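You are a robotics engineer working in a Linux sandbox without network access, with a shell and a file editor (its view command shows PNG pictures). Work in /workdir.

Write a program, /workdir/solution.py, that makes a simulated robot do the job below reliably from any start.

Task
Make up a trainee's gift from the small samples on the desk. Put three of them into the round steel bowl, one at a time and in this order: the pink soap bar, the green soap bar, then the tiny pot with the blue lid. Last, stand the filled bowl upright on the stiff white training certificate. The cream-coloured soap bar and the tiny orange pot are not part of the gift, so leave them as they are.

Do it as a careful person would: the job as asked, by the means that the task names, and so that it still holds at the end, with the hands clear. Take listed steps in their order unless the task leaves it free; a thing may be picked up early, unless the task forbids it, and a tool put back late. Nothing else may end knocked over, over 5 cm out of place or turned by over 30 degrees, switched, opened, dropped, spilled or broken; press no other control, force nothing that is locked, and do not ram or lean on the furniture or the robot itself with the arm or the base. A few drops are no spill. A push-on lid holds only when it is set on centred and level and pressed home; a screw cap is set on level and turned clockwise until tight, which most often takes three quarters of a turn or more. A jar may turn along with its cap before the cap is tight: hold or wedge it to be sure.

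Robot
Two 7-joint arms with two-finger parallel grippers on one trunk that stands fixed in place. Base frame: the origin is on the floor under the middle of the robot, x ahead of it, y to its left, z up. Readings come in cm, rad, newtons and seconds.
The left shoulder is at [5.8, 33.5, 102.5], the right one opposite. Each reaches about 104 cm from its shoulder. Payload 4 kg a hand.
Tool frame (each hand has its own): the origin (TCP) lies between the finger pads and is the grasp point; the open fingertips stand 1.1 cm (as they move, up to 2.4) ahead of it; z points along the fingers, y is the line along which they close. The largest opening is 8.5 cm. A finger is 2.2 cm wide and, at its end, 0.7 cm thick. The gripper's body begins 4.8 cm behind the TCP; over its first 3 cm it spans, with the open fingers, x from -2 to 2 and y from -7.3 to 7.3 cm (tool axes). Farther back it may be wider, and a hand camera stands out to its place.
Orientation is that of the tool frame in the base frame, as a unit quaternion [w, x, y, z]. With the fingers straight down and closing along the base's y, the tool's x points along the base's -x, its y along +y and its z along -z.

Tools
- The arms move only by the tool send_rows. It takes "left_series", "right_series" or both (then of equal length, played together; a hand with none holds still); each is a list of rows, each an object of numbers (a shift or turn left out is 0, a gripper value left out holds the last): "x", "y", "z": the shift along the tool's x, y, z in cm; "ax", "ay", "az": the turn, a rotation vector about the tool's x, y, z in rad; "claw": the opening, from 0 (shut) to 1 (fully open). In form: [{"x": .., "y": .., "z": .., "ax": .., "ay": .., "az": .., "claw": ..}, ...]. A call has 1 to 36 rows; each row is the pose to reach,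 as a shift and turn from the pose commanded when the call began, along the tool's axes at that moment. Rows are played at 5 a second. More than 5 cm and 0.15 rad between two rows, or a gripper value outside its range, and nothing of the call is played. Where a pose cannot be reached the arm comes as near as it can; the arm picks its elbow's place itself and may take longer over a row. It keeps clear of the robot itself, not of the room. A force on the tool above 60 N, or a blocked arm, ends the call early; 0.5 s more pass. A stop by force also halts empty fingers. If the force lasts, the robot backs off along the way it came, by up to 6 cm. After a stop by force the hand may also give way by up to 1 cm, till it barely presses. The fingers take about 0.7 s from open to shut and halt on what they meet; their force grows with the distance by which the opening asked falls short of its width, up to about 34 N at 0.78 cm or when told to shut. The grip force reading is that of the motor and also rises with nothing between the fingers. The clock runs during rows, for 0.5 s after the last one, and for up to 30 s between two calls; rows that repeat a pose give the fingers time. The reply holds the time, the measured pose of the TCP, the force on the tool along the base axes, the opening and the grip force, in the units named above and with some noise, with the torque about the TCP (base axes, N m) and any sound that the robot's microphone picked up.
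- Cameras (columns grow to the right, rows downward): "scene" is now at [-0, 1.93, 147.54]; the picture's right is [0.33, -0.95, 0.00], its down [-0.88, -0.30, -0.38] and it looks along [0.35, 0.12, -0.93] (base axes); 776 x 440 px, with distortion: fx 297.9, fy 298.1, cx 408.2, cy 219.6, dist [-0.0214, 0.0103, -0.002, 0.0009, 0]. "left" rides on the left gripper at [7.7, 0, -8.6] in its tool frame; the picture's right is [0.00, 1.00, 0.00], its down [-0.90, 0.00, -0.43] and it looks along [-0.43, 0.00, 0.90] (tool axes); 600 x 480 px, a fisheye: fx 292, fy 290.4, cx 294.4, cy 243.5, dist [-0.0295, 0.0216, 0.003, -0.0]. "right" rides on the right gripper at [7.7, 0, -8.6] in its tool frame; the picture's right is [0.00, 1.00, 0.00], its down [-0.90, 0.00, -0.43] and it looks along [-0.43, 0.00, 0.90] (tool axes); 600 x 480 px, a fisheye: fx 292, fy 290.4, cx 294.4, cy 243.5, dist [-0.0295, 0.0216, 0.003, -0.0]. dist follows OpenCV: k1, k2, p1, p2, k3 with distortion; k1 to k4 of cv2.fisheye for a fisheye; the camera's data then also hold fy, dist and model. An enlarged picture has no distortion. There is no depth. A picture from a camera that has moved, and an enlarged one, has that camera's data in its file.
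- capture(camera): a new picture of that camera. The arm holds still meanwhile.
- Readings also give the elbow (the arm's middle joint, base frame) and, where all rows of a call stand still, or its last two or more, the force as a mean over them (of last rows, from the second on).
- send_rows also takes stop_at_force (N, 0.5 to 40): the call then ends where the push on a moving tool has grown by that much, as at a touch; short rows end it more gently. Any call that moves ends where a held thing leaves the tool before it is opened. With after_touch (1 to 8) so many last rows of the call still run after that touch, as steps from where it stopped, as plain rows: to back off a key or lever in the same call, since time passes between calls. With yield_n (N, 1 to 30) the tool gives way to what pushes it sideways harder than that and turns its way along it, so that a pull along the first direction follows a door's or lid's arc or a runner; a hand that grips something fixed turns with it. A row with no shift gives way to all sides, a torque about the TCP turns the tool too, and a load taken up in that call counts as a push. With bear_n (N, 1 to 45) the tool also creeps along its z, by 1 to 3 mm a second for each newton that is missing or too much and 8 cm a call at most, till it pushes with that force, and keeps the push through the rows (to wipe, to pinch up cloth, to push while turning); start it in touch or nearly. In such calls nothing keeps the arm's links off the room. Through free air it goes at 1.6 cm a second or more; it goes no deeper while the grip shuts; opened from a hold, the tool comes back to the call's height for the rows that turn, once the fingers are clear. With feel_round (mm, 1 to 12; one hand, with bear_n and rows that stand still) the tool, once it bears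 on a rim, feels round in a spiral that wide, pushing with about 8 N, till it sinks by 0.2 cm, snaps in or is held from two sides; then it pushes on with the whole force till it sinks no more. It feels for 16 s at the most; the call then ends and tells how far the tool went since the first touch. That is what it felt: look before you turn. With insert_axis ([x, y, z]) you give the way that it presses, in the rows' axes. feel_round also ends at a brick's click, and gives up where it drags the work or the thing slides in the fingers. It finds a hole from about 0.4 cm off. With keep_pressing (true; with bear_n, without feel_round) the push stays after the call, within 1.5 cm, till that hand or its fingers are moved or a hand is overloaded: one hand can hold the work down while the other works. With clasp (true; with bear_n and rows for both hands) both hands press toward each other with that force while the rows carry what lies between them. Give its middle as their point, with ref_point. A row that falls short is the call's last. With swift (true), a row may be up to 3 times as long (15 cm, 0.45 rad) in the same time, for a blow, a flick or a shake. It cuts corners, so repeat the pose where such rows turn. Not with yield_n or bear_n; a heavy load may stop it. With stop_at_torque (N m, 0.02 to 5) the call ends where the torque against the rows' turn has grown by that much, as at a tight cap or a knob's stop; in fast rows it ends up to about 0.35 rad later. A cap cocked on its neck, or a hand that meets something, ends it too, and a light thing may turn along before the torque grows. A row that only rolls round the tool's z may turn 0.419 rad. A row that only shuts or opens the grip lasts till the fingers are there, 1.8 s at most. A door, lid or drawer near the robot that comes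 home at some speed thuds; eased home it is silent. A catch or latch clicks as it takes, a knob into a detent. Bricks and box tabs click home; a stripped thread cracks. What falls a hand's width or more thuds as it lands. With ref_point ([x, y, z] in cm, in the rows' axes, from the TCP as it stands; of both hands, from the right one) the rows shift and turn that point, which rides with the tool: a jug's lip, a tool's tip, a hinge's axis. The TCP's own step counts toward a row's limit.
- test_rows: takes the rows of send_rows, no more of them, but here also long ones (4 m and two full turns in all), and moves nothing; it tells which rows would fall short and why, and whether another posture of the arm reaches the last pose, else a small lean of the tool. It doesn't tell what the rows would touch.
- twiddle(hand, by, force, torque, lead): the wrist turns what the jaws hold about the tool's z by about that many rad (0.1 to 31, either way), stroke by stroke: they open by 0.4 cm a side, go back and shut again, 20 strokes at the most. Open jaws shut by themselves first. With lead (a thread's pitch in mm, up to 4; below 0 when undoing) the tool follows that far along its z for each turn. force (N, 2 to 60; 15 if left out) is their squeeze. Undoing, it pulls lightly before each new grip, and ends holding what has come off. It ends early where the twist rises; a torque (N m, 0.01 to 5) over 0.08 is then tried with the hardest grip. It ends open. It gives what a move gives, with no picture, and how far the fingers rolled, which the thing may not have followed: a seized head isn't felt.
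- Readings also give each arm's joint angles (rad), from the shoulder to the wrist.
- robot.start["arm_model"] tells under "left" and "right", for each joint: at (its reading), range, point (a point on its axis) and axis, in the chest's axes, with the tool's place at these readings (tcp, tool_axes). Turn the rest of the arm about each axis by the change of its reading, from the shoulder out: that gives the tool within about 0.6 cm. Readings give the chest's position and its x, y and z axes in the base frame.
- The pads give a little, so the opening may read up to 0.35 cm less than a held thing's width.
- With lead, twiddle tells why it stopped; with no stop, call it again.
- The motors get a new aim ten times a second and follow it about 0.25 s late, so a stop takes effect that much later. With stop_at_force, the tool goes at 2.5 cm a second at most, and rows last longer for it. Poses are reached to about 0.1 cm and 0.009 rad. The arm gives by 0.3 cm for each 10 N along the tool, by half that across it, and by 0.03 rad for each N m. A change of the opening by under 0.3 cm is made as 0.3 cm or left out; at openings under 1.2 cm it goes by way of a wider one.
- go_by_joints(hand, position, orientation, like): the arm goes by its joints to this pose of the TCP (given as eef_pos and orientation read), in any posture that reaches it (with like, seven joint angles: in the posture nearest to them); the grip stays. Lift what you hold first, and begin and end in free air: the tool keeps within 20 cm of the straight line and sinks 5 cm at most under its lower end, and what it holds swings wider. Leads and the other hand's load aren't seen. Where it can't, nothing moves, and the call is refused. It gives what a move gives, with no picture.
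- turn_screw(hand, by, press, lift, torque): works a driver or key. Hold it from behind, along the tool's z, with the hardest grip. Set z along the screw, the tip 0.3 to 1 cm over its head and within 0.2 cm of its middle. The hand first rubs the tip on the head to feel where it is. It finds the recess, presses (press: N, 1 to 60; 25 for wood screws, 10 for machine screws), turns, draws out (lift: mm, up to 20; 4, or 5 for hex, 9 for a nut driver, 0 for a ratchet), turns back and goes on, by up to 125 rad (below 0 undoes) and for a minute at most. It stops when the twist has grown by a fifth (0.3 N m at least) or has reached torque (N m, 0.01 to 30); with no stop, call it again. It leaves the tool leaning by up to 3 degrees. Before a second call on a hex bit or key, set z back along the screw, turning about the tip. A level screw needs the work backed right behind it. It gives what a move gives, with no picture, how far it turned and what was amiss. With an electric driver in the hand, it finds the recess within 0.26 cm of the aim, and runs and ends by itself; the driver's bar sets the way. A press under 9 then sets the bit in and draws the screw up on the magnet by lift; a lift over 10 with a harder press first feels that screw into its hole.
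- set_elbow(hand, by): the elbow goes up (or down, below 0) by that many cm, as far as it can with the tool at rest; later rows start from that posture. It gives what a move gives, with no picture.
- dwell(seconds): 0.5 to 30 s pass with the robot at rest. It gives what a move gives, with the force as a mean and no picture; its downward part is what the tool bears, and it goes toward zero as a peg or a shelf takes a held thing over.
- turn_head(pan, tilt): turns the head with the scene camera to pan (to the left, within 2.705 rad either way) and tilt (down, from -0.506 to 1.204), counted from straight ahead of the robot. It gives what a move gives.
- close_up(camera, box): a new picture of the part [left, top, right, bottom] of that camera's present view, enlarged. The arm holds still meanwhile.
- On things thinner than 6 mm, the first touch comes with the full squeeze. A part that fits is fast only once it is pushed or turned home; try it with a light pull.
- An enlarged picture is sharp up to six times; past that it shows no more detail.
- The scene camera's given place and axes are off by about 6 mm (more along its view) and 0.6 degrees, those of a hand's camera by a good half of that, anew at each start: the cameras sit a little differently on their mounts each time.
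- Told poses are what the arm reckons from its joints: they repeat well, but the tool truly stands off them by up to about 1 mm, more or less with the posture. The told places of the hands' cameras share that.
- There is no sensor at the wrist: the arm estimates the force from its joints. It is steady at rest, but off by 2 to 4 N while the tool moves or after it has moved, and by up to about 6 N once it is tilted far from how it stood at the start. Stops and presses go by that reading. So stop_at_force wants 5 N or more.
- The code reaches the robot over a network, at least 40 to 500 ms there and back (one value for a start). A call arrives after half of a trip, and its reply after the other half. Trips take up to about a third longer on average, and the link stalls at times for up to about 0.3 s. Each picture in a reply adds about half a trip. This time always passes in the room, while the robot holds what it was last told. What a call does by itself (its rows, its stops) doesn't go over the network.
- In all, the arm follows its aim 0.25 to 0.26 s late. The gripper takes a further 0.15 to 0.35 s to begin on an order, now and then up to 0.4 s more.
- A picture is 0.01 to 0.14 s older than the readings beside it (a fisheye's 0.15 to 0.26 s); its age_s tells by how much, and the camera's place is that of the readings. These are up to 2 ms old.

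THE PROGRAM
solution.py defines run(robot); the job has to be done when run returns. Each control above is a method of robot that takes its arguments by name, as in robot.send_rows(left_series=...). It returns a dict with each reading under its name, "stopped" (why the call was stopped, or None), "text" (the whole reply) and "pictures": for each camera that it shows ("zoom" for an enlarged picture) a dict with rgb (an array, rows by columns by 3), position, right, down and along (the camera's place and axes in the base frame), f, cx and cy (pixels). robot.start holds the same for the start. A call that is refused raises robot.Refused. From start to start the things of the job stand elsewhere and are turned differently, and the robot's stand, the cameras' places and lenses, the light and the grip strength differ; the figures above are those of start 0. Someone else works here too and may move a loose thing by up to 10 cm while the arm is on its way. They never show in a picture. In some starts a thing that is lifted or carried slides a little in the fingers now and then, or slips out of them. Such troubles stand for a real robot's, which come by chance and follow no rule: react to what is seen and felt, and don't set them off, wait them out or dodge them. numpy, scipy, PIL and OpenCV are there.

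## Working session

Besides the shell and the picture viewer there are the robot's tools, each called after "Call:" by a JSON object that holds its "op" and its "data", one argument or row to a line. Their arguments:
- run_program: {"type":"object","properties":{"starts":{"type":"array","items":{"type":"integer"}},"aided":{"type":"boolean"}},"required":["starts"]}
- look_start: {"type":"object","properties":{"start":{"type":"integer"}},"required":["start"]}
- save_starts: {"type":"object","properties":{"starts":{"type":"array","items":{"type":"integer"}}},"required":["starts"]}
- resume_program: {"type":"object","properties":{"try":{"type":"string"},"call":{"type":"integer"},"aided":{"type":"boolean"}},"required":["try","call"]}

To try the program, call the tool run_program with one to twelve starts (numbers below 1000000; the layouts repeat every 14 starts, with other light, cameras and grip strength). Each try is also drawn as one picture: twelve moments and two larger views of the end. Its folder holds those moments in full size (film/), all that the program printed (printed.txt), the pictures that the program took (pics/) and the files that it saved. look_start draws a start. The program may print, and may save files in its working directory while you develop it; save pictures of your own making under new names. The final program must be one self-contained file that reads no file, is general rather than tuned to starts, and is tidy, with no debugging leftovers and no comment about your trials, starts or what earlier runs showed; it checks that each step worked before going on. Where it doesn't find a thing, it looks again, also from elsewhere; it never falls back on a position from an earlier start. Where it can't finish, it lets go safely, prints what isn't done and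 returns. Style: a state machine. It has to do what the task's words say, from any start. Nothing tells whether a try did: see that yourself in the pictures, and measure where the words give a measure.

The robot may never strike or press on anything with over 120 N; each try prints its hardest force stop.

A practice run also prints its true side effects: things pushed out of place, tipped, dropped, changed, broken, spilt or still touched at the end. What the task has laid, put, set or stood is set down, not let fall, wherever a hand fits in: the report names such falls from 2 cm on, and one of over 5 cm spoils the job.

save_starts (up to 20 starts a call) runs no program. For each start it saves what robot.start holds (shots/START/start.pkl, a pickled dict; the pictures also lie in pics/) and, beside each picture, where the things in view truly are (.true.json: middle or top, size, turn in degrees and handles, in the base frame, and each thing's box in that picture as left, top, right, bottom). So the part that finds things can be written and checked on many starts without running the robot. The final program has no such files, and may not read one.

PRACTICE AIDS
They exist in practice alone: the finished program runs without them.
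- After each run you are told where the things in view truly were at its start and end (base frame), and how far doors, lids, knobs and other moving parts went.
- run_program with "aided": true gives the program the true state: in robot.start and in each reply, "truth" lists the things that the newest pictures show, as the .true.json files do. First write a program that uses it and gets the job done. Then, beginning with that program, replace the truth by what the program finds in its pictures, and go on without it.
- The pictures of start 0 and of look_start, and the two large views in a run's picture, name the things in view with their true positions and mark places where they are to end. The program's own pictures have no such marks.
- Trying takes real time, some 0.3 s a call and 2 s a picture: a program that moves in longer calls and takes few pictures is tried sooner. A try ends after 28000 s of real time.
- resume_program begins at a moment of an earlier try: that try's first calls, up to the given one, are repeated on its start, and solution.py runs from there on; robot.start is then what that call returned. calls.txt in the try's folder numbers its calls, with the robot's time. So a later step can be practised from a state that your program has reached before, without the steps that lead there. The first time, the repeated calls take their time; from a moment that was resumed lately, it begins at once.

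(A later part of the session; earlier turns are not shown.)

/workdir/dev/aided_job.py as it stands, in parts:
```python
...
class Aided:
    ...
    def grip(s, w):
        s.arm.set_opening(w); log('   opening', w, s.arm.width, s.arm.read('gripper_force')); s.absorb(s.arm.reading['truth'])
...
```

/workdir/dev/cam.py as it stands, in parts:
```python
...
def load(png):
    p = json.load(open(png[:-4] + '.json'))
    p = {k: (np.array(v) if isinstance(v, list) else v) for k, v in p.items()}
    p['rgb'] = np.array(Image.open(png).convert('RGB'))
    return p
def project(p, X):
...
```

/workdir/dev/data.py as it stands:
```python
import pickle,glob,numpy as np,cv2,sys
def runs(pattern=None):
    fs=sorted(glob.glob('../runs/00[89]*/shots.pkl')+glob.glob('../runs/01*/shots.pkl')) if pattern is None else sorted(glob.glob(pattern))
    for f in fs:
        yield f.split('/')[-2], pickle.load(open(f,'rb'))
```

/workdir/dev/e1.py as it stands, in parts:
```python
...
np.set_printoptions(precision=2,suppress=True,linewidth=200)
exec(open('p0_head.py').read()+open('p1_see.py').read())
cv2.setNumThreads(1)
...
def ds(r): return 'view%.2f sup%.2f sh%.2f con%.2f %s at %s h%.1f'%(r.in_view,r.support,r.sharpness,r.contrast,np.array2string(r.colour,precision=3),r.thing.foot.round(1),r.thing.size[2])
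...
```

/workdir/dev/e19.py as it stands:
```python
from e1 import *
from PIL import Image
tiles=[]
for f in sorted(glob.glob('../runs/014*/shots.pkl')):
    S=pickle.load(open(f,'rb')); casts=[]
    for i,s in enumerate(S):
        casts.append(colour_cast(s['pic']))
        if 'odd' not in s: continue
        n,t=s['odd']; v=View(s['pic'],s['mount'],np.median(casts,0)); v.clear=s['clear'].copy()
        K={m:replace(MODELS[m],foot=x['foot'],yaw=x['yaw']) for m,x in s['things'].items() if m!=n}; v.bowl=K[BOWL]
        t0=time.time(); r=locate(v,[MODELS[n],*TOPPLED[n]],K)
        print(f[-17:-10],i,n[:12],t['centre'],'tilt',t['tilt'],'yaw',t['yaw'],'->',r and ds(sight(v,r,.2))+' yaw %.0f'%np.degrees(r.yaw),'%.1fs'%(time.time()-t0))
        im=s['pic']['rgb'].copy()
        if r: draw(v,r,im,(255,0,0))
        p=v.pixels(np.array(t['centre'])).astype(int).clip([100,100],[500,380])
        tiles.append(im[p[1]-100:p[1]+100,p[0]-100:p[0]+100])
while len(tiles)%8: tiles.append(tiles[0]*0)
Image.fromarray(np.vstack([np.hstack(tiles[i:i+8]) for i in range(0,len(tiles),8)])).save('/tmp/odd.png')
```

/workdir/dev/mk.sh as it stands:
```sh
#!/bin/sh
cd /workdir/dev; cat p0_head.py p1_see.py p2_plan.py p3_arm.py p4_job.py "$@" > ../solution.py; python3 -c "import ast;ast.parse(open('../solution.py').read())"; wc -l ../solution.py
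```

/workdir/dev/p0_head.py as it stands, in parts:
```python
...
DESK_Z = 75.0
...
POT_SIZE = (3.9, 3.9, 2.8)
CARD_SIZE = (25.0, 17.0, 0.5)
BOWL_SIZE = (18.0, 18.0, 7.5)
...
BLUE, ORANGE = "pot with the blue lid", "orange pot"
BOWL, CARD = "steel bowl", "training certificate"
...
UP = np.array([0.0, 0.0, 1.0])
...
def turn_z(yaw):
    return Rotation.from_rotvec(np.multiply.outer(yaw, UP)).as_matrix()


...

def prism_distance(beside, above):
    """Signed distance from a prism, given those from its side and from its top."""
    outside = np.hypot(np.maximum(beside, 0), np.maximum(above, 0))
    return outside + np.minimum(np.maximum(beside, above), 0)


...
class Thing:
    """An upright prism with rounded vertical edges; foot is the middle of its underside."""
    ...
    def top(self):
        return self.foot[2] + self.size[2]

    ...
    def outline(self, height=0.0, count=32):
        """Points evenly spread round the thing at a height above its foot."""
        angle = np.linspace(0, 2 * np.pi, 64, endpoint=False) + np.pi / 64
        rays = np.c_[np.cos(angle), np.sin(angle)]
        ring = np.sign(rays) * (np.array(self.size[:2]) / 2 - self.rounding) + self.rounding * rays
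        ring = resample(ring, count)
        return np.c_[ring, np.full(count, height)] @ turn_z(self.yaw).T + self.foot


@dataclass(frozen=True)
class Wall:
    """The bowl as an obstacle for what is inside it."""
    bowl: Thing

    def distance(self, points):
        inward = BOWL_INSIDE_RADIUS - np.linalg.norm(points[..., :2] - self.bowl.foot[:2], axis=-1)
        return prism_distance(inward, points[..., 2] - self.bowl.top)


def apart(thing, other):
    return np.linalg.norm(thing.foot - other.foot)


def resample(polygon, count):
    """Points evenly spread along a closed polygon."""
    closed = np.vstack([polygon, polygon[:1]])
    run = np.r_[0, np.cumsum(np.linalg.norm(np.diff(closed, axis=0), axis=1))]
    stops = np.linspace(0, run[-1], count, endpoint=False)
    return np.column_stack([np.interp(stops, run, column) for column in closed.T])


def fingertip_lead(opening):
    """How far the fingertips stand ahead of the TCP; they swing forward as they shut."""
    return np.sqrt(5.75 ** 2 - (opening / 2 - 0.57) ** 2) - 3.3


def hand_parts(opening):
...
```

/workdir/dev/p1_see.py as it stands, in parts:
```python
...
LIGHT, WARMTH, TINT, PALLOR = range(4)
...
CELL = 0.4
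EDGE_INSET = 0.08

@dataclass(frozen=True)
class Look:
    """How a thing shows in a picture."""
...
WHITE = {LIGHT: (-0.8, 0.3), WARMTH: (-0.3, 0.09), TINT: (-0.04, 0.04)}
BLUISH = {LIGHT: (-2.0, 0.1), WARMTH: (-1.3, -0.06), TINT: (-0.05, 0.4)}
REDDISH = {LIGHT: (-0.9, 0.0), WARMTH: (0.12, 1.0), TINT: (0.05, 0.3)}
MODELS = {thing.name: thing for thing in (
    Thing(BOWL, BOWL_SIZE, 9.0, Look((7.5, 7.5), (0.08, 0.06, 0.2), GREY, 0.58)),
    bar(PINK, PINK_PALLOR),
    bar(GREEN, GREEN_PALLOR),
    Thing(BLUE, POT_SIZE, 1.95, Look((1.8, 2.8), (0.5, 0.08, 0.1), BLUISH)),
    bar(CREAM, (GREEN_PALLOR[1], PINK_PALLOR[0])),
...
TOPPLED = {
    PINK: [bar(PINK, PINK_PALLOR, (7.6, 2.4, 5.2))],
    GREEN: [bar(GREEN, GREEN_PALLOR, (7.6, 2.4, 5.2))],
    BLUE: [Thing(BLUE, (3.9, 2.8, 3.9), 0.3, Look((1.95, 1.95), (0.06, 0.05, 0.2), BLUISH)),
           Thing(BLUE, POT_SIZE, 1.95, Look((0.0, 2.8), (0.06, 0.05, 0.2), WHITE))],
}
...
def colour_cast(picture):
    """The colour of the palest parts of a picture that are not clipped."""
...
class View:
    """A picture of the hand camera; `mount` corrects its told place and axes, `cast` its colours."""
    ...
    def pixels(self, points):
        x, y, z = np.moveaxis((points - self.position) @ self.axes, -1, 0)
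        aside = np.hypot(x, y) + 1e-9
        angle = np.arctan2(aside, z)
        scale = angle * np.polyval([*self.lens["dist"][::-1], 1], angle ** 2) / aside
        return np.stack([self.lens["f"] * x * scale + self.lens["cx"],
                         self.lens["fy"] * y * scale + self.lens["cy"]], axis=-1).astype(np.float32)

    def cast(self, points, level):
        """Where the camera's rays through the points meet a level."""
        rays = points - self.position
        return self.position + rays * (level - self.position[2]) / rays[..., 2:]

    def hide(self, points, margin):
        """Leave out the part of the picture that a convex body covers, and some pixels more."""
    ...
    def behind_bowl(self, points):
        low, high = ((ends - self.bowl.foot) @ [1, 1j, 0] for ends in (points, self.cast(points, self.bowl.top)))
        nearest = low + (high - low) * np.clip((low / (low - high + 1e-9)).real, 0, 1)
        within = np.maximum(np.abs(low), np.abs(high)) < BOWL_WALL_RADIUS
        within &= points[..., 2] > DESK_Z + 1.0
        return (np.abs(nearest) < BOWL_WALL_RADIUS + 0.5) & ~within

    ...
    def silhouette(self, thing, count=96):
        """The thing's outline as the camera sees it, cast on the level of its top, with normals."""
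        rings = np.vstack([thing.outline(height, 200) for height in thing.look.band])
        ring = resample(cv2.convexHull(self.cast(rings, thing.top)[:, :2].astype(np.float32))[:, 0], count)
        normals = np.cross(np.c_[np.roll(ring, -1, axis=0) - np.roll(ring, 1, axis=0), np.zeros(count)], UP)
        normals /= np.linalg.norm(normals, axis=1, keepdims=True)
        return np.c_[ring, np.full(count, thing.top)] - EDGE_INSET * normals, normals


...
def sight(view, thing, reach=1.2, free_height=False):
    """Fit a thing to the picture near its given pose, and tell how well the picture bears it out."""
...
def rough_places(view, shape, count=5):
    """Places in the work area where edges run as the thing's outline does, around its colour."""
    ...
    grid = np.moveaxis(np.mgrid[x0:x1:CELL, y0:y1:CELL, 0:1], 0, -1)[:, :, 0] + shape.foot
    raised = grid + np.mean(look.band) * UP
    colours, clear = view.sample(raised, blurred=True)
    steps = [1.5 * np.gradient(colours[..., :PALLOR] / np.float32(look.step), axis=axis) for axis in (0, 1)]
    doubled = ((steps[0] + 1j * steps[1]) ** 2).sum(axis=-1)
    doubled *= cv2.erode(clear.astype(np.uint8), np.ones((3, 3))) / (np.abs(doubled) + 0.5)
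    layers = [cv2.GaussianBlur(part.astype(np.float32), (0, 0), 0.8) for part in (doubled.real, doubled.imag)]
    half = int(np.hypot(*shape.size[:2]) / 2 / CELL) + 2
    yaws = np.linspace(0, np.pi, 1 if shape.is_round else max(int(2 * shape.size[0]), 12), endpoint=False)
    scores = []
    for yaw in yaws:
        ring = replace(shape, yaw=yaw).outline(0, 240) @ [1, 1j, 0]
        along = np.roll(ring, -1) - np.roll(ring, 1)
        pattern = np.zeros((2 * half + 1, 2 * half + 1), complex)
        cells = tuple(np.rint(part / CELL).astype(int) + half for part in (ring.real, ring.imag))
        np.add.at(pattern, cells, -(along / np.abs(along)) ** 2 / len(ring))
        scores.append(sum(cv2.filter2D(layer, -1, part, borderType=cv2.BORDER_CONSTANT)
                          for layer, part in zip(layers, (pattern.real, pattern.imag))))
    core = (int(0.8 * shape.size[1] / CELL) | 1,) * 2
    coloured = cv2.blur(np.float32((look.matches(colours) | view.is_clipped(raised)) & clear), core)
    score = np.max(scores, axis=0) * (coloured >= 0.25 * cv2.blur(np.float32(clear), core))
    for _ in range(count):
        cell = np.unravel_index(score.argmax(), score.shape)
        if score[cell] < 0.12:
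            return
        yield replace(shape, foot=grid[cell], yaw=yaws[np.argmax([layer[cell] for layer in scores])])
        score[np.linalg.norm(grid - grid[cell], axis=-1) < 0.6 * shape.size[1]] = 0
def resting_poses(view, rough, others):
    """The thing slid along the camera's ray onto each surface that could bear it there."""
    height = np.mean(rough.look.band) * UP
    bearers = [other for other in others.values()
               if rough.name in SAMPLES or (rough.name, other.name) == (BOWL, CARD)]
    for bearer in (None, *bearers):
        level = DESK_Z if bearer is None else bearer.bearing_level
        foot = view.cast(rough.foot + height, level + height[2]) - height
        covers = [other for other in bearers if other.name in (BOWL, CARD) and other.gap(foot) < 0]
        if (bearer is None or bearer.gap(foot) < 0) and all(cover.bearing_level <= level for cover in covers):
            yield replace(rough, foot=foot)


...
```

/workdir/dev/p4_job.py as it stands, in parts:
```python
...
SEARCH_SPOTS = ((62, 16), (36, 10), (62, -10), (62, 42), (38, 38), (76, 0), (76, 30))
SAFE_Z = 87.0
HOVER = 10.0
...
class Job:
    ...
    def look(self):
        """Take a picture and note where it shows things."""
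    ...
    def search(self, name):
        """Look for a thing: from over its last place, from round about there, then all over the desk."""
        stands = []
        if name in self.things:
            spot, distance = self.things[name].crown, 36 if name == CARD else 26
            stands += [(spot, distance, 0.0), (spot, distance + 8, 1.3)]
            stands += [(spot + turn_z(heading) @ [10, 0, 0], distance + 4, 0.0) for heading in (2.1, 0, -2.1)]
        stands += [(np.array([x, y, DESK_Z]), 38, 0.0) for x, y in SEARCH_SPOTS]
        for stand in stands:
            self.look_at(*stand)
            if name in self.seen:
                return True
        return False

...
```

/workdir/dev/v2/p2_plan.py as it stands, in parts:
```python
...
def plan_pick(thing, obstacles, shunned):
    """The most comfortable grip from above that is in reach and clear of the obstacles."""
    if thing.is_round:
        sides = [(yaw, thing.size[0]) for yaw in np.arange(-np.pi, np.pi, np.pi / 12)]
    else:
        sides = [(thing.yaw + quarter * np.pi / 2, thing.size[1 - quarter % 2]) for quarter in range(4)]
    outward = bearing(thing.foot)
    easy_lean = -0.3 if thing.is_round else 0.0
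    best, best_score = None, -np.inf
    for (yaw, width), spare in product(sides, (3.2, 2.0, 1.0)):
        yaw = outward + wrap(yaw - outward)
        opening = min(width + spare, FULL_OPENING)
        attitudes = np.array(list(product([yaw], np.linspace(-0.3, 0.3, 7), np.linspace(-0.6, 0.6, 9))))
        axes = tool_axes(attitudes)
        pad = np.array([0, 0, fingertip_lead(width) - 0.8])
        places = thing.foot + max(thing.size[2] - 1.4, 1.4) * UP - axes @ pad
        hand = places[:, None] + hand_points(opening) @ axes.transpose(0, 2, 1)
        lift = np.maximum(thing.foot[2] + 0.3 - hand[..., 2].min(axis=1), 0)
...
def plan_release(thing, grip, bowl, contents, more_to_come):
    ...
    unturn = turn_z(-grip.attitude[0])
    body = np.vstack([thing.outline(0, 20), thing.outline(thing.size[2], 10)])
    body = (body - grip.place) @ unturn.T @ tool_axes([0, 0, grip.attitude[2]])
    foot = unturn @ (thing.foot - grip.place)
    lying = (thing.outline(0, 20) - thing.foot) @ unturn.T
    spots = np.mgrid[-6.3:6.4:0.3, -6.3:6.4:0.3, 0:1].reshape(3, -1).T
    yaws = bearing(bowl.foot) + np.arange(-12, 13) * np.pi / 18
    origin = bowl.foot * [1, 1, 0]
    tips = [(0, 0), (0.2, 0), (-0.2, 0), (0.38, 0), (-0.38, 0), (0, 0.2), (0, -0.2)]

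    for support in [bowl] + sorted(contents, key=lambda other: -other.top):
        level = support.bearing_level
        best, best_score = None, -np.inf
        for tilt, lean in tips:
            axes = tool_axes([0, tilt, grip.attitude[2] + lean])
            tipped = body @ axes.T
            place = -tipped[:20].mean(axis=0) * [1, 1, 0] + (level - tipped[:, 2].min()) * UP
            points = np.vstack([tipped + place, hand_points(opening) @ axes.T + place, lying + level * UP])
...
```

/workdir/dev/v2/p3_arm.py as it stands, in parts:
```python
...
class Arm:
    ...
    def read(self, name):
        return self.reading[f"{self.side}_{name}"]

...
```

View /tmp/odd.png

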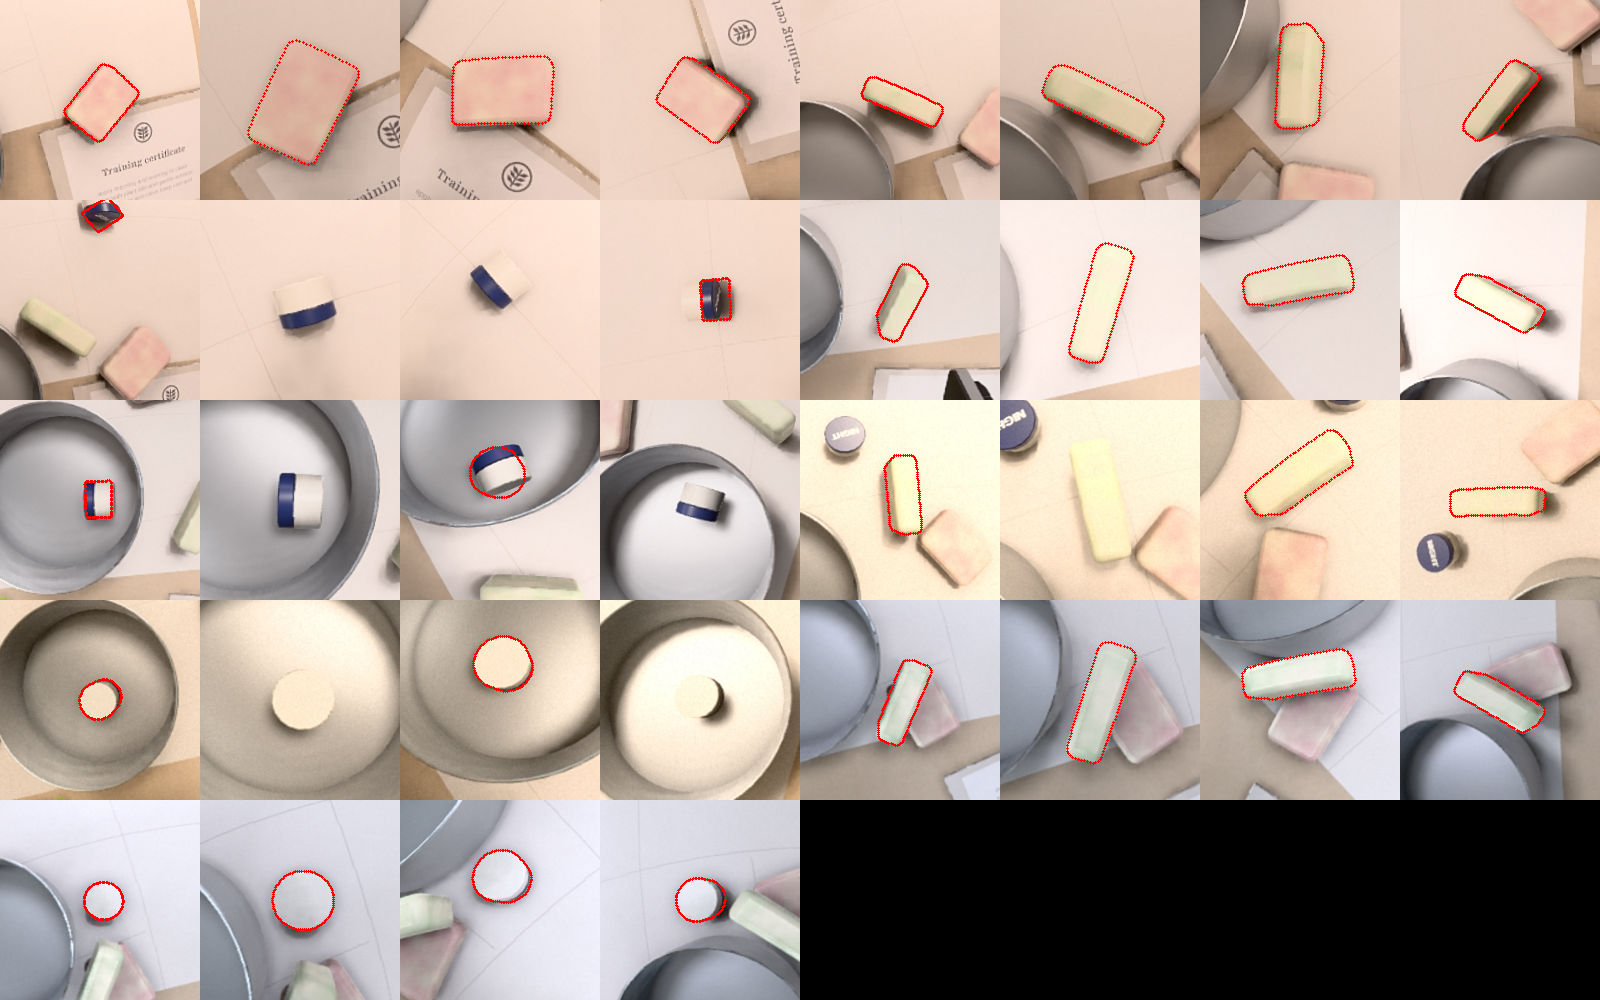

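```bash
cd /workdir/dev; cat > e20.py <<'E'
from e1 import *
from PIL import Image
class Roller(Thing):
    def skin(self):
        a=np.linspace(0,2*np.pi,64); r=self.size[0]/2
        return np.vstack([np.c_[r*np.cos(a),np.full(64,y),r*(1+np.sin(a))] for y in (-self.size[1]/2,self.size[1]/2)])@turn_z(self.yaw).T+self.foot
def silhouette(self, thing, count=96):
    rings = thing.skin() if isinstance(thing,Roller) else np.vstack([thing.outline(height, 200) for height in thing.look.band])
    ring = resample(cv2.convexHull(self.cast(rings, thing.top)[:, :2].astype(np.float32))[:, 0], count)
    normals = np.cross(np.c_[np.roll(ring, -1, axis=0) - np.roll(ring, 1, axis=0), np.zeros(count)], UP)
    normals /= np.linalg.norm(normals, axis=1, keepdims=True)
    return np.c_[ring, np.full(count, thing.top)] - EDGE_INSET * normals, normals
View.silhouette=silhouette
R=Roller(BLUE,(3.9,2.8,3.9),0.3,Look((1.95,1.95),(0.06,0.05,0.2),BLUISH))
tiles=[]
for f in sorted(glob.glob('../runs/014*/shots.pkl')):
    S=pickle.load(open(f,'rb')); casts=[]
    for i,s in enumerate(S):
        casts.append(colour_cast(s['pic']))
        if 'odd' not in s or s['odd'][0]!=BLUE or s['odd'][1]['tilt']!=90: continue
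        n,t=s['odd']; v=View(s['pic'],s['mount'],np.median(casts,0)); v.clear=s['clear'].copy()
        K={m:replace(MODELS[m],foot=x['foot'],yaw=x['yaw']) for m,x in s['things'].items() if m!=n}; v.bowl=K[BOWL]
        tr=replace(R,foot=np.array(t['centre'])-1.95*UP,yaw=np.radians(t['yaw']))
        a=sight(v,tr,0.3); print(i,'true',tr.foot,ds(a),'%.0f'%np.degrees(a.thing.yaw))
        for ro in rough_places(v,R):
            for p in resting_poses(v,ro,K):
                b=sight(v,p); print('     ',p.foot,'%.0f'%np.degrees(p.yaw),ds(b),'%.0f'%np.degrees(b.thing.yaw))
        im=s['pic']['rgb'].copy(); im=cv2.resize(im,None,fx=3,fy=3,interpolation=cv2.INTER_CUBIC)
        for p in v.pixels(v.silhouette(a.thing,40)[0]): cv2.circle(im,(int(p[0]*3+1),int(p[1]*3+1)),1,(255,0,0),-1)
        p=(3*v.pixels(np.array(t['centre']))).astype(int).clip([180,180],[1620,1260])
        tiles.append(im[p[1]-180:p[1]+180,p[0]-180:p[0]+180])
Image.fromarray(np.vstack([np.hstack(tiles[i:i+4]) for i in range(0,len(tiles),4)])).save('/tmp/odd.png')
E
export OMP_NUM_THREADS=1 OPENBLAS_NUM_THREADS=1; python3 e20.py
```

```text
21 true [66.1   4.1  75.05] view0.52 sup1.00 sh0.88 con1.00 [-0.796 -0.253  0.11   0.065] at [65.9  4.2 75. ] h3.9 85
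      [64.4  5.2 75. ] 60 view0.62 sup1.00 sh0.86 con1.00 [-0.841 -0.174  0.094  0.063] at [65.3  4.6 75. ] h3.9 55
      [24.4 44.8 75. ] 120 view0.89 sup0.88 sh0.84 con0.98 [-1.974 -1.375 -0.019 -0.266] at [23.8 46.6 75. ] h3.9 124
      [65.2  3.6 75. ] 120 view0.78 sup1.00 sh0.85 con1.00 [-0.927 -0.149  0.097  0.07 ] at [64.7  4.7 75. ] h3.9 118
      [16.4 54.8 75. ] 150 view0.55 sup0.81 sh0.78 con0.98 [-1.895 -1.374 -0.102 -0.349] at [18.4 52.9 75. ] h3.9 162
      [22.8 45.6 75. ] 135 view0.84 sup0.89 sh0.86 con0.89 [-1.997 -1.423 -0.04  -0.296] at [23.3 47.1 75. ] h3.9 124
22 true [66.1   4.1  75.05] view1.00 sup0.51 sh0.58 con1.00 [-0.35  -0.152  0.037  0.01 ] at [66.   3.9 75. ] h3.9 81
      [64.4  4.  75. ] 90 view1.00 sup0.51 sh0.58 con1.00 [-0.348 -0.151  0.037  0.01 ] at [66.   3.9 75. ] h3.9 80
      [70.  -9.2 75. ] 165 view1.00 sup0.21 sh0.18 con0.11 [0. 0. 0. 0.] at [68.9 -8.1 75. ] h3.9 172
      [ 69.2 -13.2  75. ] 0 view0.61 sup0.37 sh0.30 con0.93 [-0.104  0.15   0.005  0.032] at [ 69.6 -13.4  75. ] h3.9 19
      [66.  -8.8 75. ] 165 view1.00 sup0.22 sh0.24 con0.14 [0.002 0.001 0.003 0.003] at [66.  -7.8 75. ] h3.9 173
      [ 64.  -12.8  75. ] 165 view1.00 sup0.19 sh0.17 con0.12 [ 0.004  0.007 -0.006 -0.005] at [ 64.4 -13.9  75. ] h3.9 172
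23 true [66.1   4.1  75.05] view1.00 sup0.54 sh0.59 con1.00 [-0.508 -0.231  0.064  0.022] at [66.  4. 75.] h3.9 81
      [64.8  4.  75. ] 90 view1.00 sup0.54 sh0.59 con1.00 [-0.505 -0.229  0.063  0.022] at [66.  4. 75.] h3.9 81
      [ 76.  -26.8  75. ] 165 view1.00 sup0.42 sh0.33 con0.48 [0. 0. 0. 0.] at [ 76.  -24.8  75. ] h3.9 178
      [ 79.2 -10.   75. ] 90 view1.00 sup0.50 sh0.43 con0.38 [0. 0. 0. 0.] at [78.4 -9.8 75. ] h3.9 85
      [ 77.2 -14.4  75. ] 0 view1.00 sup0.51 sh0.46 con0.86 [-0.091  0.124  0.007  0.029] at [ 78.6 -14.   75. ] h3.9 4
      [79.6 -2.8 75. ] 75 view1.00 sup0.21 sh0.22 con0.25 [0. 0. 0. 0.] at [78.4 -3.4 75. ] h3.9 67
24 true [66.1   4.1  75.05] view1.00 sup0.65 sh0.60 con1.00 [-0.486 -0.162  0.061  0.032] at [65.9  4.1 75. ] h3.9 82
      [64.8  4.4 75. ] 75 view1.00 sup0.95 sh0.83 con1.00 [-0.901 -0.143  0.084  0.058] at [64.4  4.5 75. ] h3.9 79
      [25.6 39.2 75. ] 120 view1.00 sup0.74 sh0.72 con0.95 [-1.937 -1.392 -0.1   -0.351] at [23.6 41.  75. ] h3.9 119
      [41.2 23.2 75. ] 15 view0.45 sup0.79 sh0.69 con0.19 [-1.398 -0.01  -0.005 -0.007] at [40.9 24.3 75. ] h3.9 -3
      [47.96 17.18 75.85] 60 view0.58 sup0.89 sh0.62 con0.54 [-1.099  0.257 -0.008  0.038] at [47.9 17.5 75.8] h3.9 61
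      [28.  40.4 75. ] 105 view0.94 sup0.50 sh0.54 con1.00 [-1.559 -0.829  0.004 -0.145] at [26.1 38.6 75. ] h3.9 88
21 true [58.3  25.8  75.95] view1.00 sup1.00 sh0.83 con1.00 [-0.404 -0.182  0.042  0.009] at [58.5 25.9 76. ] h3.9 -9
      [58.1  26.27 75.85] 165 view1.00 sup1.00 sh0.81 con1.00 [-0.315 -0.123  0.028  0.006] at [58.4 25.7 75.8] h3.9 170
      [23.6 45.2 75. ] 75 view0.94 sup0.91 sh0.77 con0.89 [-1.882 -0.021  0.103  0.1  ] at [23.6 46.6 75. ] h3.9 64
      [ 18.  -14.4  75. ] 30 view0.74 sup0.76 sh0.72 con0.65 [-1.871 -0.073  0.121  0.108] at [ 17.8 -14.9  75. ] h3.9 36
      [ 18.8 -12.8  75. ] 105 view0.71 sup0.81 sh0.74 con0.66 [-1.931 -0.05   0.13   0.121] at [ 18.8 -14.1  75. ] h3.9 126
      [21.2 55.6 75. ] 135 view0.83 sup0.99 sh0.80 con0.95 [-2.122 -0.225  0.21   0.17 ] at [19.4 54.2 75. ] h3.9 108
22 true [58.3  25.8  75.95] view1.00 sup1.00 sh0.81 con1.00 [-0.403 -0.189  0.039  0.005] at [58.3 25.8 76. ] h3.9 -11
      [57.71 25.98 75.85] 150 view1.00 sup0.90 sh0.72 con0.46 [-0.104  0.    -0.008 -0.008] at [58.2 24.9 75.8] h3.9 170
      [13.6 64.4 75. ] 0 view0.71 sup1.00 sh0.83 con1.00 [-2.08  -1.107  0.182 -0.017] at [13.  65.6 75. ] h3.9 15
      [62.  46.4 75. ] 0 view1.00 sup0.51 sh0.45 con0.78 [-0.11   0.126 -0.024 -0.001] at [60.8 48.3 75. ] h3.9 4
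      [62.  51.6 75. ] 0 view1.00 sup0.33 sh0.30 con0.86 [-0.009  0.107 -0.021 -0.002] at [62.1 50.4 75. ] h3.9 -39
      [61.81 48.59 77.4 ] 0 view1.00 sup0.35 sh0.40 con0.92 [-0.015  0.126 -0.027 -0.004] at [61.7 46.5 77.4] h3.9 -12
      [60.8 47.6 75. ] 90 view1.00 sup0.49 sh0.45 con0.73 [-0.022  0.135 -0.029 -0.005] at [61.  47.8 75. ] h3.9 87
23 true [58.3  25.8  75.95] view1.00 sup1.00 sh0.86 con1.00 [-0.406 -0.142  0.028  0.003] at [58.4 25.8 76. ] h3.9 -12
      [58.44 26.19 75.85] 165 view1.00 sup1.00 sh0.86 con1.00 [-0.397 -0.136  0.028  0.003] at [58.4 25.8 75.8] h3.9 171
      [53.6 -5.6 75. ] 0 view1.00 sup0.48 sh0.38 con0.65 [-0.098  0.143  0.009  0.035] at [53.1 -6.4 75. ] h3.9 -7
      [48.4 -0.4 75. ] 90 view1.00 sup0.47 sh0.33 con0.51 [0. 0. 0. 0.] at [49.3 -0.  75. ] h3.9 100
      [78.8 -3.6 75. ] 90 view1.00 sup0.45 sh0.39 con0.33 [-0.02   0.01  -0.001  0.001] at [77.8 -2.9 75. ] h3.9 80
      [76.8 -8.  75. ] 0 view1.00 sup0.49 sh0.43 con0.82 [-0.096  0.126  0.012  0.034] at [ 78.1 -10.   75. ] h3.9 -0
24 true [58.3  25.8  75.95] view1.00 sup1.00 sh0.81 con1.00 [-0.466 -0.143  0.041  0.015] at [58.3 25.8 76. ] h3.9 -11
      [25.6 66.  75. ] 90 view1.00 sup0.58 sh0.57 con1.00 [-1.993 -0.446  0.225  0.145] at [24.4 65.8 75. ] h3.9 60
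      [56.64 26.4  75.85] 75 view1.00 sup0.90 sh0.74 con0.05 [-0.079 -0.008 -0.01  -0.011] at [58.1 24.6 75.8] h3.9 78
      [25.2 64.  75. ] 90 view1.00 sup0.68 sh0.63 con1.00 [-2.091 -0.385  0.221  0.151] at [24. 66. 75.] h3.9 72
      [17.2 42.8 75. ] 0 view1.00 sup0.56 sh0.51 con0.54 [-1.886 -0.188  0.069  0.036] at [16.9 42.2 75. ] h3.9 22
      [24.4 43.6 75. ] 165 view0.71 sup1.00 sh0.89 con0.94 [-1.698 -0.1    0.062  0.044] at [23.9 43.8 75. ] h3.9 154
```

View /tmp/odd.png

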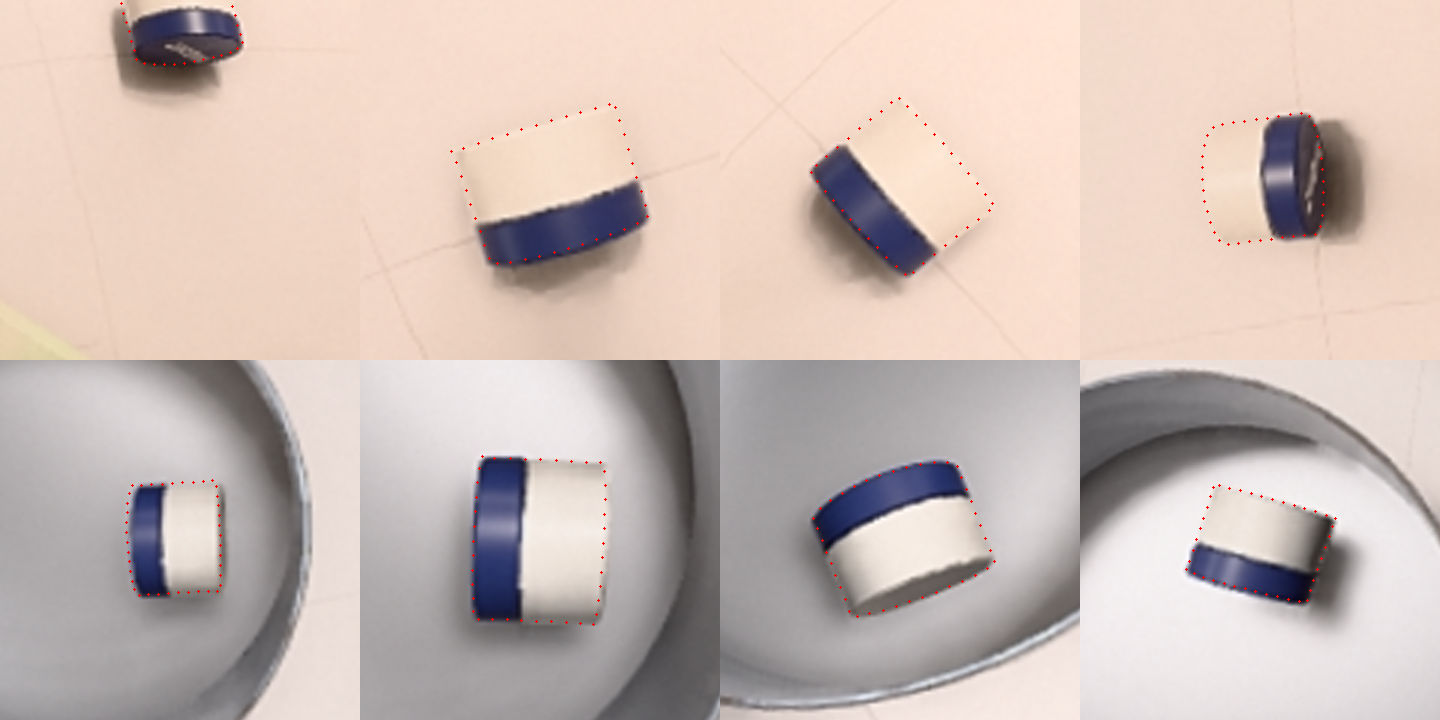

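```bash
cd /workdir/dev; python3 - <<'E'
s=open('p0_head.py').read()
s=s.replace('''        return np.c_[ring, np.full(count, height)] @ turn_z(self.yaw).T + self.foot

''','''        return np.c_[ring, np.full(count, height)] @ turn_z(self.yaw).T + self.foot

    def contour(self, eye):
        """The polygon that bounds the thing for an eye, anticlockwise and cast on the level of its top."""
        rings = np.vstack([self.outline(height, 200) for height in self.look.band])
        return cv2.convexHull(project(eye, rings, self.top)[:, :2].astype(np.float32))[:, 0]

    def sides(self):
        """The tool's yaws at which the thing can be gripped, each with its width there."""
        if self.is_round:
            return [(yaw, self.size[0]) for yaw in np.arange(-np.pi, np.pi, np.pi / 12)]
        return [(self.yaw + quarter * np.pi / 2, self.size[1 - quarter % 2]) for quarter in range(4)]


class LyingPot(Thing):
    """A pot on its side. Only its lid shows well, so it is centred there, with room for its body either way."""

    def contour(self, eye):
        radius = self.size[0] / 2
        x, y, z = (eye - self.foot) @ turn_z(self.yaw)
        brim = np.arctan2(z - radius, x) + np.linspace(np.pi / 2, -np.pi / 2, 24)
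        face = brim - np.pi if y > LID_HEIGHT / 2 else brim[::-1]
        angle = np.r_[brim, face]
        rims = np.c_[radius * np.cos(angle), np.repeat([-0.5, 0.5], 24) * LID_HEIGHT, radius * (1 + np.sin(angle))]
        return project(eye, rims @ turn_z(self.yaw).T + self.foot, self.top)[:, :2]

    def sides(self):
        return super().sides()[1::2]

''')
s=s.replace('''def prism_distance(''','''def project(eye, points, level):
    """Where the rays from an eye through the points meet a level."""
    rays = points - eye
    return eye + rays * (level - eye[2]) / rays[..., 2:]


def prism_distance(''')
s=s.replace("CARD_SIZE =","LID_HEIGHT = 1.0\nCARD_SIZE =")
open('p0_head.py','w').write(s)
s=open('p1_see.py').read()
s=s.replace('''    def cast(self, points, level):
        """Where the camera's rays through the points meet a level."""
        rays = points - self.position
        return self.position + rays * (level - self.position[2]) / rays[..., 2:]

''','')
s=s.replace("low, high = ((ends - self.bowl.foot) @ [1, 1j, 0] for ends in (points, self.cast(points, self.bowl.top)))","at_rim = project(self.position, points, self.bowl.top)\n        low, high = ((ends - self.bowl.foot) @ [1, 1j, 0] for ends in (points, at_rim))")
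s=s.replace('''        rings = np.vstack([thing.outline(height, 200) for height in thing.look.band])
        ring = resample(cv2.convexHull(self.cast(rings, thing.top)[:, :2].astype(np.float32))[:, 0], count)
''','''        ring = resample(thing.contour(self.position), count)
''')
s=s.replace("foot = view.cast(rough.foot + height, level + height[2]) - height","foot = project(view.position, rough.foot + height, level + height[2]) - height")
s=s.replace('''    BLUE: [Thing(BLUE, (3.9, 2.8, 3.9), 0.3, Look((1.95, 1.95), (0.06, 0.05, 0.2), BLUISH)),
           Thing(BLUE, POT_SIZE, 1.95, Look((0.0, 2.8), (0.06, 0.05, 0.2), WHITE))],''','''    BLUE: [Thing(BLUE, POT_SIZE, 1.95, Look((0.0, 2.8), (0.06, 0.05, 0.2), WHITE)),
           *(LyingPot(BLUE, (3.9, 4.6, 3.9), 0.3, Look((1.95, 3.0), (1.0, 0.16, 0.2), BLUISH), yaw=yaw)
             for yaw in (0, np.pi))],''')
s=s.replace('''    yaws = np.linspace(0, np.pi, 1 if shape.is_round else max(int(2 * shape.size[0]), 12), endpoint=False)''','''    yaws = shape.yaw + np.linspace(0, np.pi, 1 if shape.is_round else max(int(2 * shape.size[0]), 12), False)''')
s=s.replace("ring = replace(shape, yaw=yaw).outline(0, 240) @ [1, 1j, 0]","ring = resample(replace(shape, yaw=yaw).contour(1e4 * UP), 240) @ [1, 1j]")
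s=s.replace("core = (int(0.8 * shape.size[1] / CELL) | 1,) * 2","core = (int(0.8 * min(shape.size[:2]) / CELL) | 1,) * 2")
open('p1_see.py','w').write(s)
s=open('p2_plan.py').read()
s=s.replace('''    if thing.is_round:
        sides = [(yaw, thing.size[0]) for yaw in np.arange(-np.pi, np.pi, np.pi / 12)]
    else:
        sides = [(thing.yaw + quarter * np.pi / 2, thing.size[1 - quarter % 2]) for quarter in range(4)]
''','')
s=s.replace("product(sides, (3.2","product(thing.sides(), (3.2")
s=s.replace('''    tips = [(0, 0), (0.2, 0), (-0.2, 0), (0.38, 0), (-0.38, 0), (0, 0.2), (0, -0.2)]
''','''    tips = [(tilt, lean) for tilt, lean in TIPS if abs(tilt) < 0.45 * np.arctan(grip.width / thing.size[2])]
''')
s=s.replace('''@dataclass(frozen=True)
class Grip:''','''TIPS = ((0, 0), (0.2, 0), (-0.2, 0), (0.38, 0), (-0.38, 0), (0, 0.2), (0, -0.2))


@dataclass(frozen=True)
class Grip:''')
open('p2_plan.py','w').write(s)
E
grep -n "\.cast(" p*.py | grep -v _v1; export OMP_NUM_THREADS=1 OPENBLAS_NUM_THREADS=1; python3 e19.py | grep pot; cat > e21.py <<'E'
from e1 import *
for f in sorted(glob.glob('../runs/014*/shots.pkl')):
    S=pickle.load(open(f,'rb')); casts=[]
    for i,s in enumerate(S):
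        casts.append(colour_cast(s['pic']))
        if 'odd' not in s or s['odd'][0]!=BLUE or s['odd'][1]['tilt']!=90: continue
        n,t=s['odd']; v=View(s['pic'],s['mount'],np.median(casts,0)); v.clear=s['clear'].copy()
        K={m:replace(MODELS[m],foot=x['foot'],yaw=x['yaw']) for m,x in s['things'].items() if m!=n}; v.bowl=K[BOWL]
        print(i,t['centre'],t['yaw'])
        for R in TOPPLED[BLUE][1:]:
          for ro in rough_places(v,R):
            for p in resting_poses(v,ro,K):
                b=sight(v,p)
                if b.support>.6: print('     ',p.foot,'%.0f'%np.degrees(p.yaw),ds(b),'%.0f'%np.degrees(b.thing.yaw))
E
python3 e21.py
```

```text
start18 21 pot with the [66.1, 4.1, 77.0] tilt 90 yaw 81.0 -> None 0.7s
start18 22 pot with the [66.1, 4.1, 77.0] tilt 90 yaw 81.0 -> view1.00 sup1.00 sh0.70 con1.00 [-1.102 -0.586  0.158  0.053] at [64.9  4.1 75. ] h3.9 yaw 260 0.6s
start18 23 pot with the [66.1, 4.1, 77.0] tilt 90 yaw 81.0 -> view1.00 sup1.00 sh0.70 con1.00 [-1.035 -0.552  0.151  0.051] at [65.1  4.1 75. ] h3.9 yaw 260 0.8s
start18 24 pot with the [66.1, 4.1, 77.0] tilt 90 yaw 81.0 -> view1.00 sup0.92 sh0.62 con1.00 [-0.862 -0.4    0.134  0.062] at [65.   4.2 75. ] h3.9 yaw 261 0.6s
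start19 21 pot with the [58.3, 25.8, 77.9] tilt 90 yaw -11.0 -> view1.00 sup1.00 sh0.72 con1.00 [-0.992 -0.543  0.137  0.039] at [58.5 26.7 75.8] h3.9 yaw 348 0.9s
start19 22 pot with the [58.3, 25.8, 77.9] tilt 90 yaw -11.0 -> view1.00 sup1.00 sh0.73 con1.00 [-0.955 -0.542  0.125  0.027] at [58.5 26.7 75.8] h3.9 yaw 169 0.8s
start19 23 pot with the [58.3, 25.8, 77.9] tilt 90 yaw -11.0 -> view1.00 sup0.92 sh0.75 con1.00 [-0.456 -0.121  0.025  0.003] at [58.  25.9 75.8] h2.8 yaw 0 0.9s
start19 24 pot with the [58.3, 25.8, 77.9] tilt 90 yaw -11.0 -> view1.00 sup1.00 sh0.70 con1.00 [-1.044 -0.512  0.15   0.058] at [58.5 26.8 75.8] h3.9 yaw 169 0.9s
start20 28 pot with the [53.7, 25.5, 77.3] tilt 180 yaw 83.0 -> view1.00 sup1.00 sh0.88 con0.14 [-0.071  0.009 -0.014 -0.012] at [53.9 25.4 75.8] h2.8 yaw 0 0.7s
start20 29 pot with the [53.7, 25.5, 77.3] tilt 180 yaw 83.0 -> None 0.8s
start20 30 pot with the [53.7, 25.5, 77.3] tilt 180 yaw 83.0 -> view1.00 sup1.00 sh0.88 con0.00 [0. 0. 0. 0.] at [53.9 25.3 75.8] h2.8 yaw 0 0.8s
start20 31 pot with the [53.7, 25.5, 77.3] tilt 180 yaw 83.0 -> None 0.8s
start21 45 pot with the [55.2, 13.5, 76.4] tilt 180 yaw -44.0 -> view1.00 sup1.00 sh0.77 con0.00 [-0.054  0.022 -0.015 -0.012] at [55.2 13.3 75. ] h2.8 yaw 0 0.8s
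start21 46 pot with the [55.2, 13.5, 76.4] tilt 180 yaw -44.0 -> view1.00 sup1.00 sh0.73 con0.00 [-0.072  0.022 -0.015 -0.011] at [55.2 13.3 75. ] h2.8 yaw 0 0.8s
start21 47 pot with the [55.2, 13.5, 76.4] tilt 180 yaw -44.0 -> view1.00 sup1.00 sh0.79 con0.02 [-0.087  0.02  -0.016 -0.013] at [55.1 13.2 75. ] h2.8 yaw 0 0.8s
start21 48 pot with the [55.2, 13.5, 76.4] tilt 180 yaw -44.0 -> view1.00 sup1.00 sh0.76 con0.10 [-0.046  0.009 -0.012 -0.01 ] at [55.2 13.4 75. ] h2.8 yaw 0 0.8s
21 [66.1, 4.1, 77.0] 81.0
      [18.8 54.8 75. ] 165 view1.00 sup0.64 sh0.58 con0.98 [-1.905 -1.219 -0.012 -0.232] at [19.8 53.6 75. ] h3.9 166
      [21.6 53.2 75. ] 135 view0.98 sup0.90 sh0.72 con1.00 [-2.084 -0.397  0.132  0.061] at [22.4 52.6 75. ] h3.9 123
      [26.8 45.2 75. ] 90 view0.75 sup0.74 sh0.57 con0.93 [-0.686  0.004  0.05   0.051] at [27.7 45.4 75. ] h3.9 120
      [18.8 54.8 75. ] 345 view0.81 sup1.00 sh0.83 con1.00 [-1.831 -1.035  0.054 -0.132] at [18.6 53.6 75. ] h3.9 376
      [23.2 44.4 75. ] 330 view1.00 sup0.81 sh0.63 con0.98 [-1.867 -0.455  0.187  0.105] at [23.8 43.7 75. ] h3.9 333
      [21.6 53.2 75. ] 315 view1.00 sup0.88 sh0.66 con0.99 [-2.157 -0.214  0.095  0.057] at [22.8 51.7 75. ] h3.9 301
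      [26.8 45.2 75. ] 270 view1.00 sup0.72 sh0.59 con0.97 [-1.854 -1.207  0.02  -0.197] at [24.7 46.1 75. ] h3.9 231
      [16.4 56.4 75. ] 345 view0.60 sup0.81 sh0.67 con1.00 [-1.776 -0.732  0.053 -0.079] at [16.  54.8 75. ] h3.9 374
22 [66.1, 4.1, 77.0] 81.0
      [64.8  4.  75. ] 75 view1.00 sup0.97 sh0.69 con1.00 [-1.088 -0.573  0.156  0.053] at [65.1  4.1 75. ] h3.9 80
      [64.8  4.  75. ] 255 view1.00 sup1.00 sh0.70 con1.00 [-1.103 -0.586  0.158  0.053] at [64.9  4.1 75. ] h3.9 260
23 [66.1, 4.1, 77.0] 81.0
      [65.2  4.  75. ] 75 view1.00 sup1.00 sh0.69 con1.00 [-1.033 -0.549  0.149  0.051] at [65.2  4.2 75. ] h3.9 80
      [65.2  4.  75. ] 255 view1.00 sup1.00 sh0.70 con1.00 [-1.035 -0.552  0.151  0.051] at [65.1  4.1 75. ] h3.9 260
24 [66.1, 4.1, 77.0] 81.0
      [27.2 38.4 75. ] 90 view0.65 sup0.66 sh0.54 con0.98 [-0.783 -0.121  0.071  0.049] at [28.9 38.9 75. ] h3.9 56
      [65.2  4.  75. ] 75 view1.00 sup0.91 sh0.59 con1.00 [-0.961 -0.299  0.127  0.074] at [65.   4.2 75. ] h3.9 81
      [26.8 41.2 75. ] 90 view1.00 sup0.72 sh0.63 con0.96 [-2.102 -1.12   0.03  -0.171] at [24.7 39.6 75. ] h3.9 77
      [65.2  4.  75. ] 255 view1.00 sup0.92 sh0.62 con1.00 [-0.862 -0.4    0.134  0.062] at [65.   4.2 75. ] h3.9 261
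      [26.8 41.2 75. ] 270 view0.90 sup0.62 sh0.52 con0.81 [-1.894 -1.339 -0.085 -0.326] at [24.7 40.6 75. ] h3.9 243
21 [58.3, 25.8, 77.9] -11.0
      [20.8 54.8 75. ] 150 view0.72 sup1.00 sh0.76 con1.00 [-1.96  -0.842  0.057 -0.095] at [21.7 54.2 75. ] h3.9 135
      [58.88 26.66 75.85] 165 view1.00 sup1.00 sh0.71 con1.00 [-1.003 -0.53   0.136  0.041] at [58.6 26.9 75.8] h3.9 171
      [ 20.8 -13.6  75. ] 45 view1.00 sup0.90 sh0.57 con0.47 [-1.64   0.171  0.083  0.114] at [ 19.8 -15.2  75. ] h3.9 47
      [ 17.6 -16.8  75. ] 45 view1.00 sup0.91 sh0.56 con0.58 [-1.528  0.139  0.081  0.106] at [ 17.5 -17.2  75. ] h3.9 45
      [24.4 44.8 75. ] 90 view1.00 sup0.65 sh0.45 con0.53 [-2.024 -0.1    0.105  0.087] at [25.1 45.2 75. ] h3.9 57
      [20.8 54.8 75. ] 330 view0.66 sup0.95 sh0.69 con1.00 [-1.81  -0.631  0.078 -0.036] at [21.4 54.  75. ] h3.9 305
      [58.88 26.66 75.85] 345 view1.00 sup1.00 sh0.72 con1.00 [-0.992 -0.543  0.137  0.039] at [58.5 26.7 75.8] h3.9 348
      [ 20.8 -13.6  75. ] 225 view1.00 sup0.90 sh0.54 con0.47 [-1.651  0.177  0.083  0.115] at [ 20.2 -14.6  75. ] h3.9 225
      [ 17.6 -16.8  75. ] 225 view1.00 sup0.90 sh0.52 con0.47 [-1.397  0.15   0.071  0.098] at [ 17.4 -17.2  75. ] h3.9 225
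22 [58.3, 25.8, 77.9] -11.0
      [58.48 26.74 75.85] 165 view1.00 sup1.00 sh0.73 con1.00 [-0.95  -0.541  0.124  0.027] at [58.5 26.7 75.8] h3.9 169
      [ 12.8 -22.8  75. ] 45 view0.69 sup0.95 sh0.55 con0.70 [-0.551  0.026  0.007  0.012] at [ 11.7 -24.1  75. ] h3.9 46
      [13.6 62.8 75. ] 345 view1.00 sup0.78 sh0.63 con0.97 [-1.747 -0.306  0.142  0.087] at [13.9 61.7 75. ] h3.9 368
      [17.6 61.2 75. ] 345 view0.99 sup0.69 sh0.59 con0.98 [-1.794 -0.048  0.131  0.122] at [17.6 59.9 75. ] h3.9 365
      [58.48 26.74 75.85] 345 view1.00 sup1.00 sh0.73 con1.00 [-0.953 -0.54   0.124  0.027] at [58.5 26.7 75.8] h3.9 349
      [20.  59.6 75. ] 345 view0.55 sup0.87 sh0.70 con0.98 [-1.81   0.024  0.127  0.131] at [19.2 59.2 75. ] h3.9 360
23 [58.3, 25.8, 77.9] -11.0
      [58.45 26.95 75.85] 345 view1.00 sup0.95 sh0.71 con1.00 [-1.041 -0.56   0.13   0.029] at [58.5 26.7 75.8] h3.9 350
24 [58.3, 25.8, 77.9] -11.0
      [26.8 64.  75. ] 90 view0.78 sup0.84 sh0.67 con0.95 [-0.818 -0.113  0.108  0.087] at [28.  64.3 75. ] h3.9 50
      [58.57 26.79 75.85] 165 view1.00 sup1.00 sh0.70 con1.00 [-1.035 -0.51   0.148  0.057] at [58.6 26.8 75.8] h3.9 169
      [26.8 41.2 75. ] 90 view0.26 sup0.84 sh0.51 con0.52 [-0.441  0.102  0.01   0.028] at [28.8 43.1 75. ] h3.9 26
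      [13.6 44.4 75. ] 165 view1.00 sup0.81 sh0.55 con0.65 [-1.973  0.088  0.143  0.159] at [13.9 45.9 75. ] h3.9 201
      [58.57 26.79 75.85] 345 view1.00 sup1.00 sh0.70 con1.00 [-1.042 -0.511  0.149  0.057] at [58.5 26.8 75.8] h3.9 350
      [13.6 44.4 75. ] 345 view1.00 sup0.72 sh0.56 con0.98 [-2.407 -0.261  0.328  0.281] at [15.7 46.2 75. ] h3.9 375
```

```bash
cd /workdir/dev; python3 - <<'E'
s=open('p1_see.py').read()
s=s.replace("BLUISH = {LIGHT: (-2.0, 0.1)","BLUISH = {LIGHT: (-1.55, 0.1)")
open('p1_see.py','w').write(s)
s=open('p4_job.py').read()
s=s.replace('''        stands += [(np.array([x, y, DESK_Z]), 38, 0.0) for x, y in SEARCH_SPOTS]
''','''        manner = SEARCH_MANNERS[self.troubles[self.target] % len(SEARCH_MANNERS)]
        stands += [(np.array([x, y, DESK_Z]), *manner) for x, y in SEARCH_SPOTS]
''')
s=s.replace("SAFE_Z = 87.0","SEARCH_MANNERS = ((38, 0.0), (28, 1.2), (28, -1.2))  # (distance, swing), taken in turn\nSAFE_Z = 87.0")
open('p4_job.py','w').write(s)
E
./mk.sh p5_dev.py
```

```text
1135 ../solution.py
```

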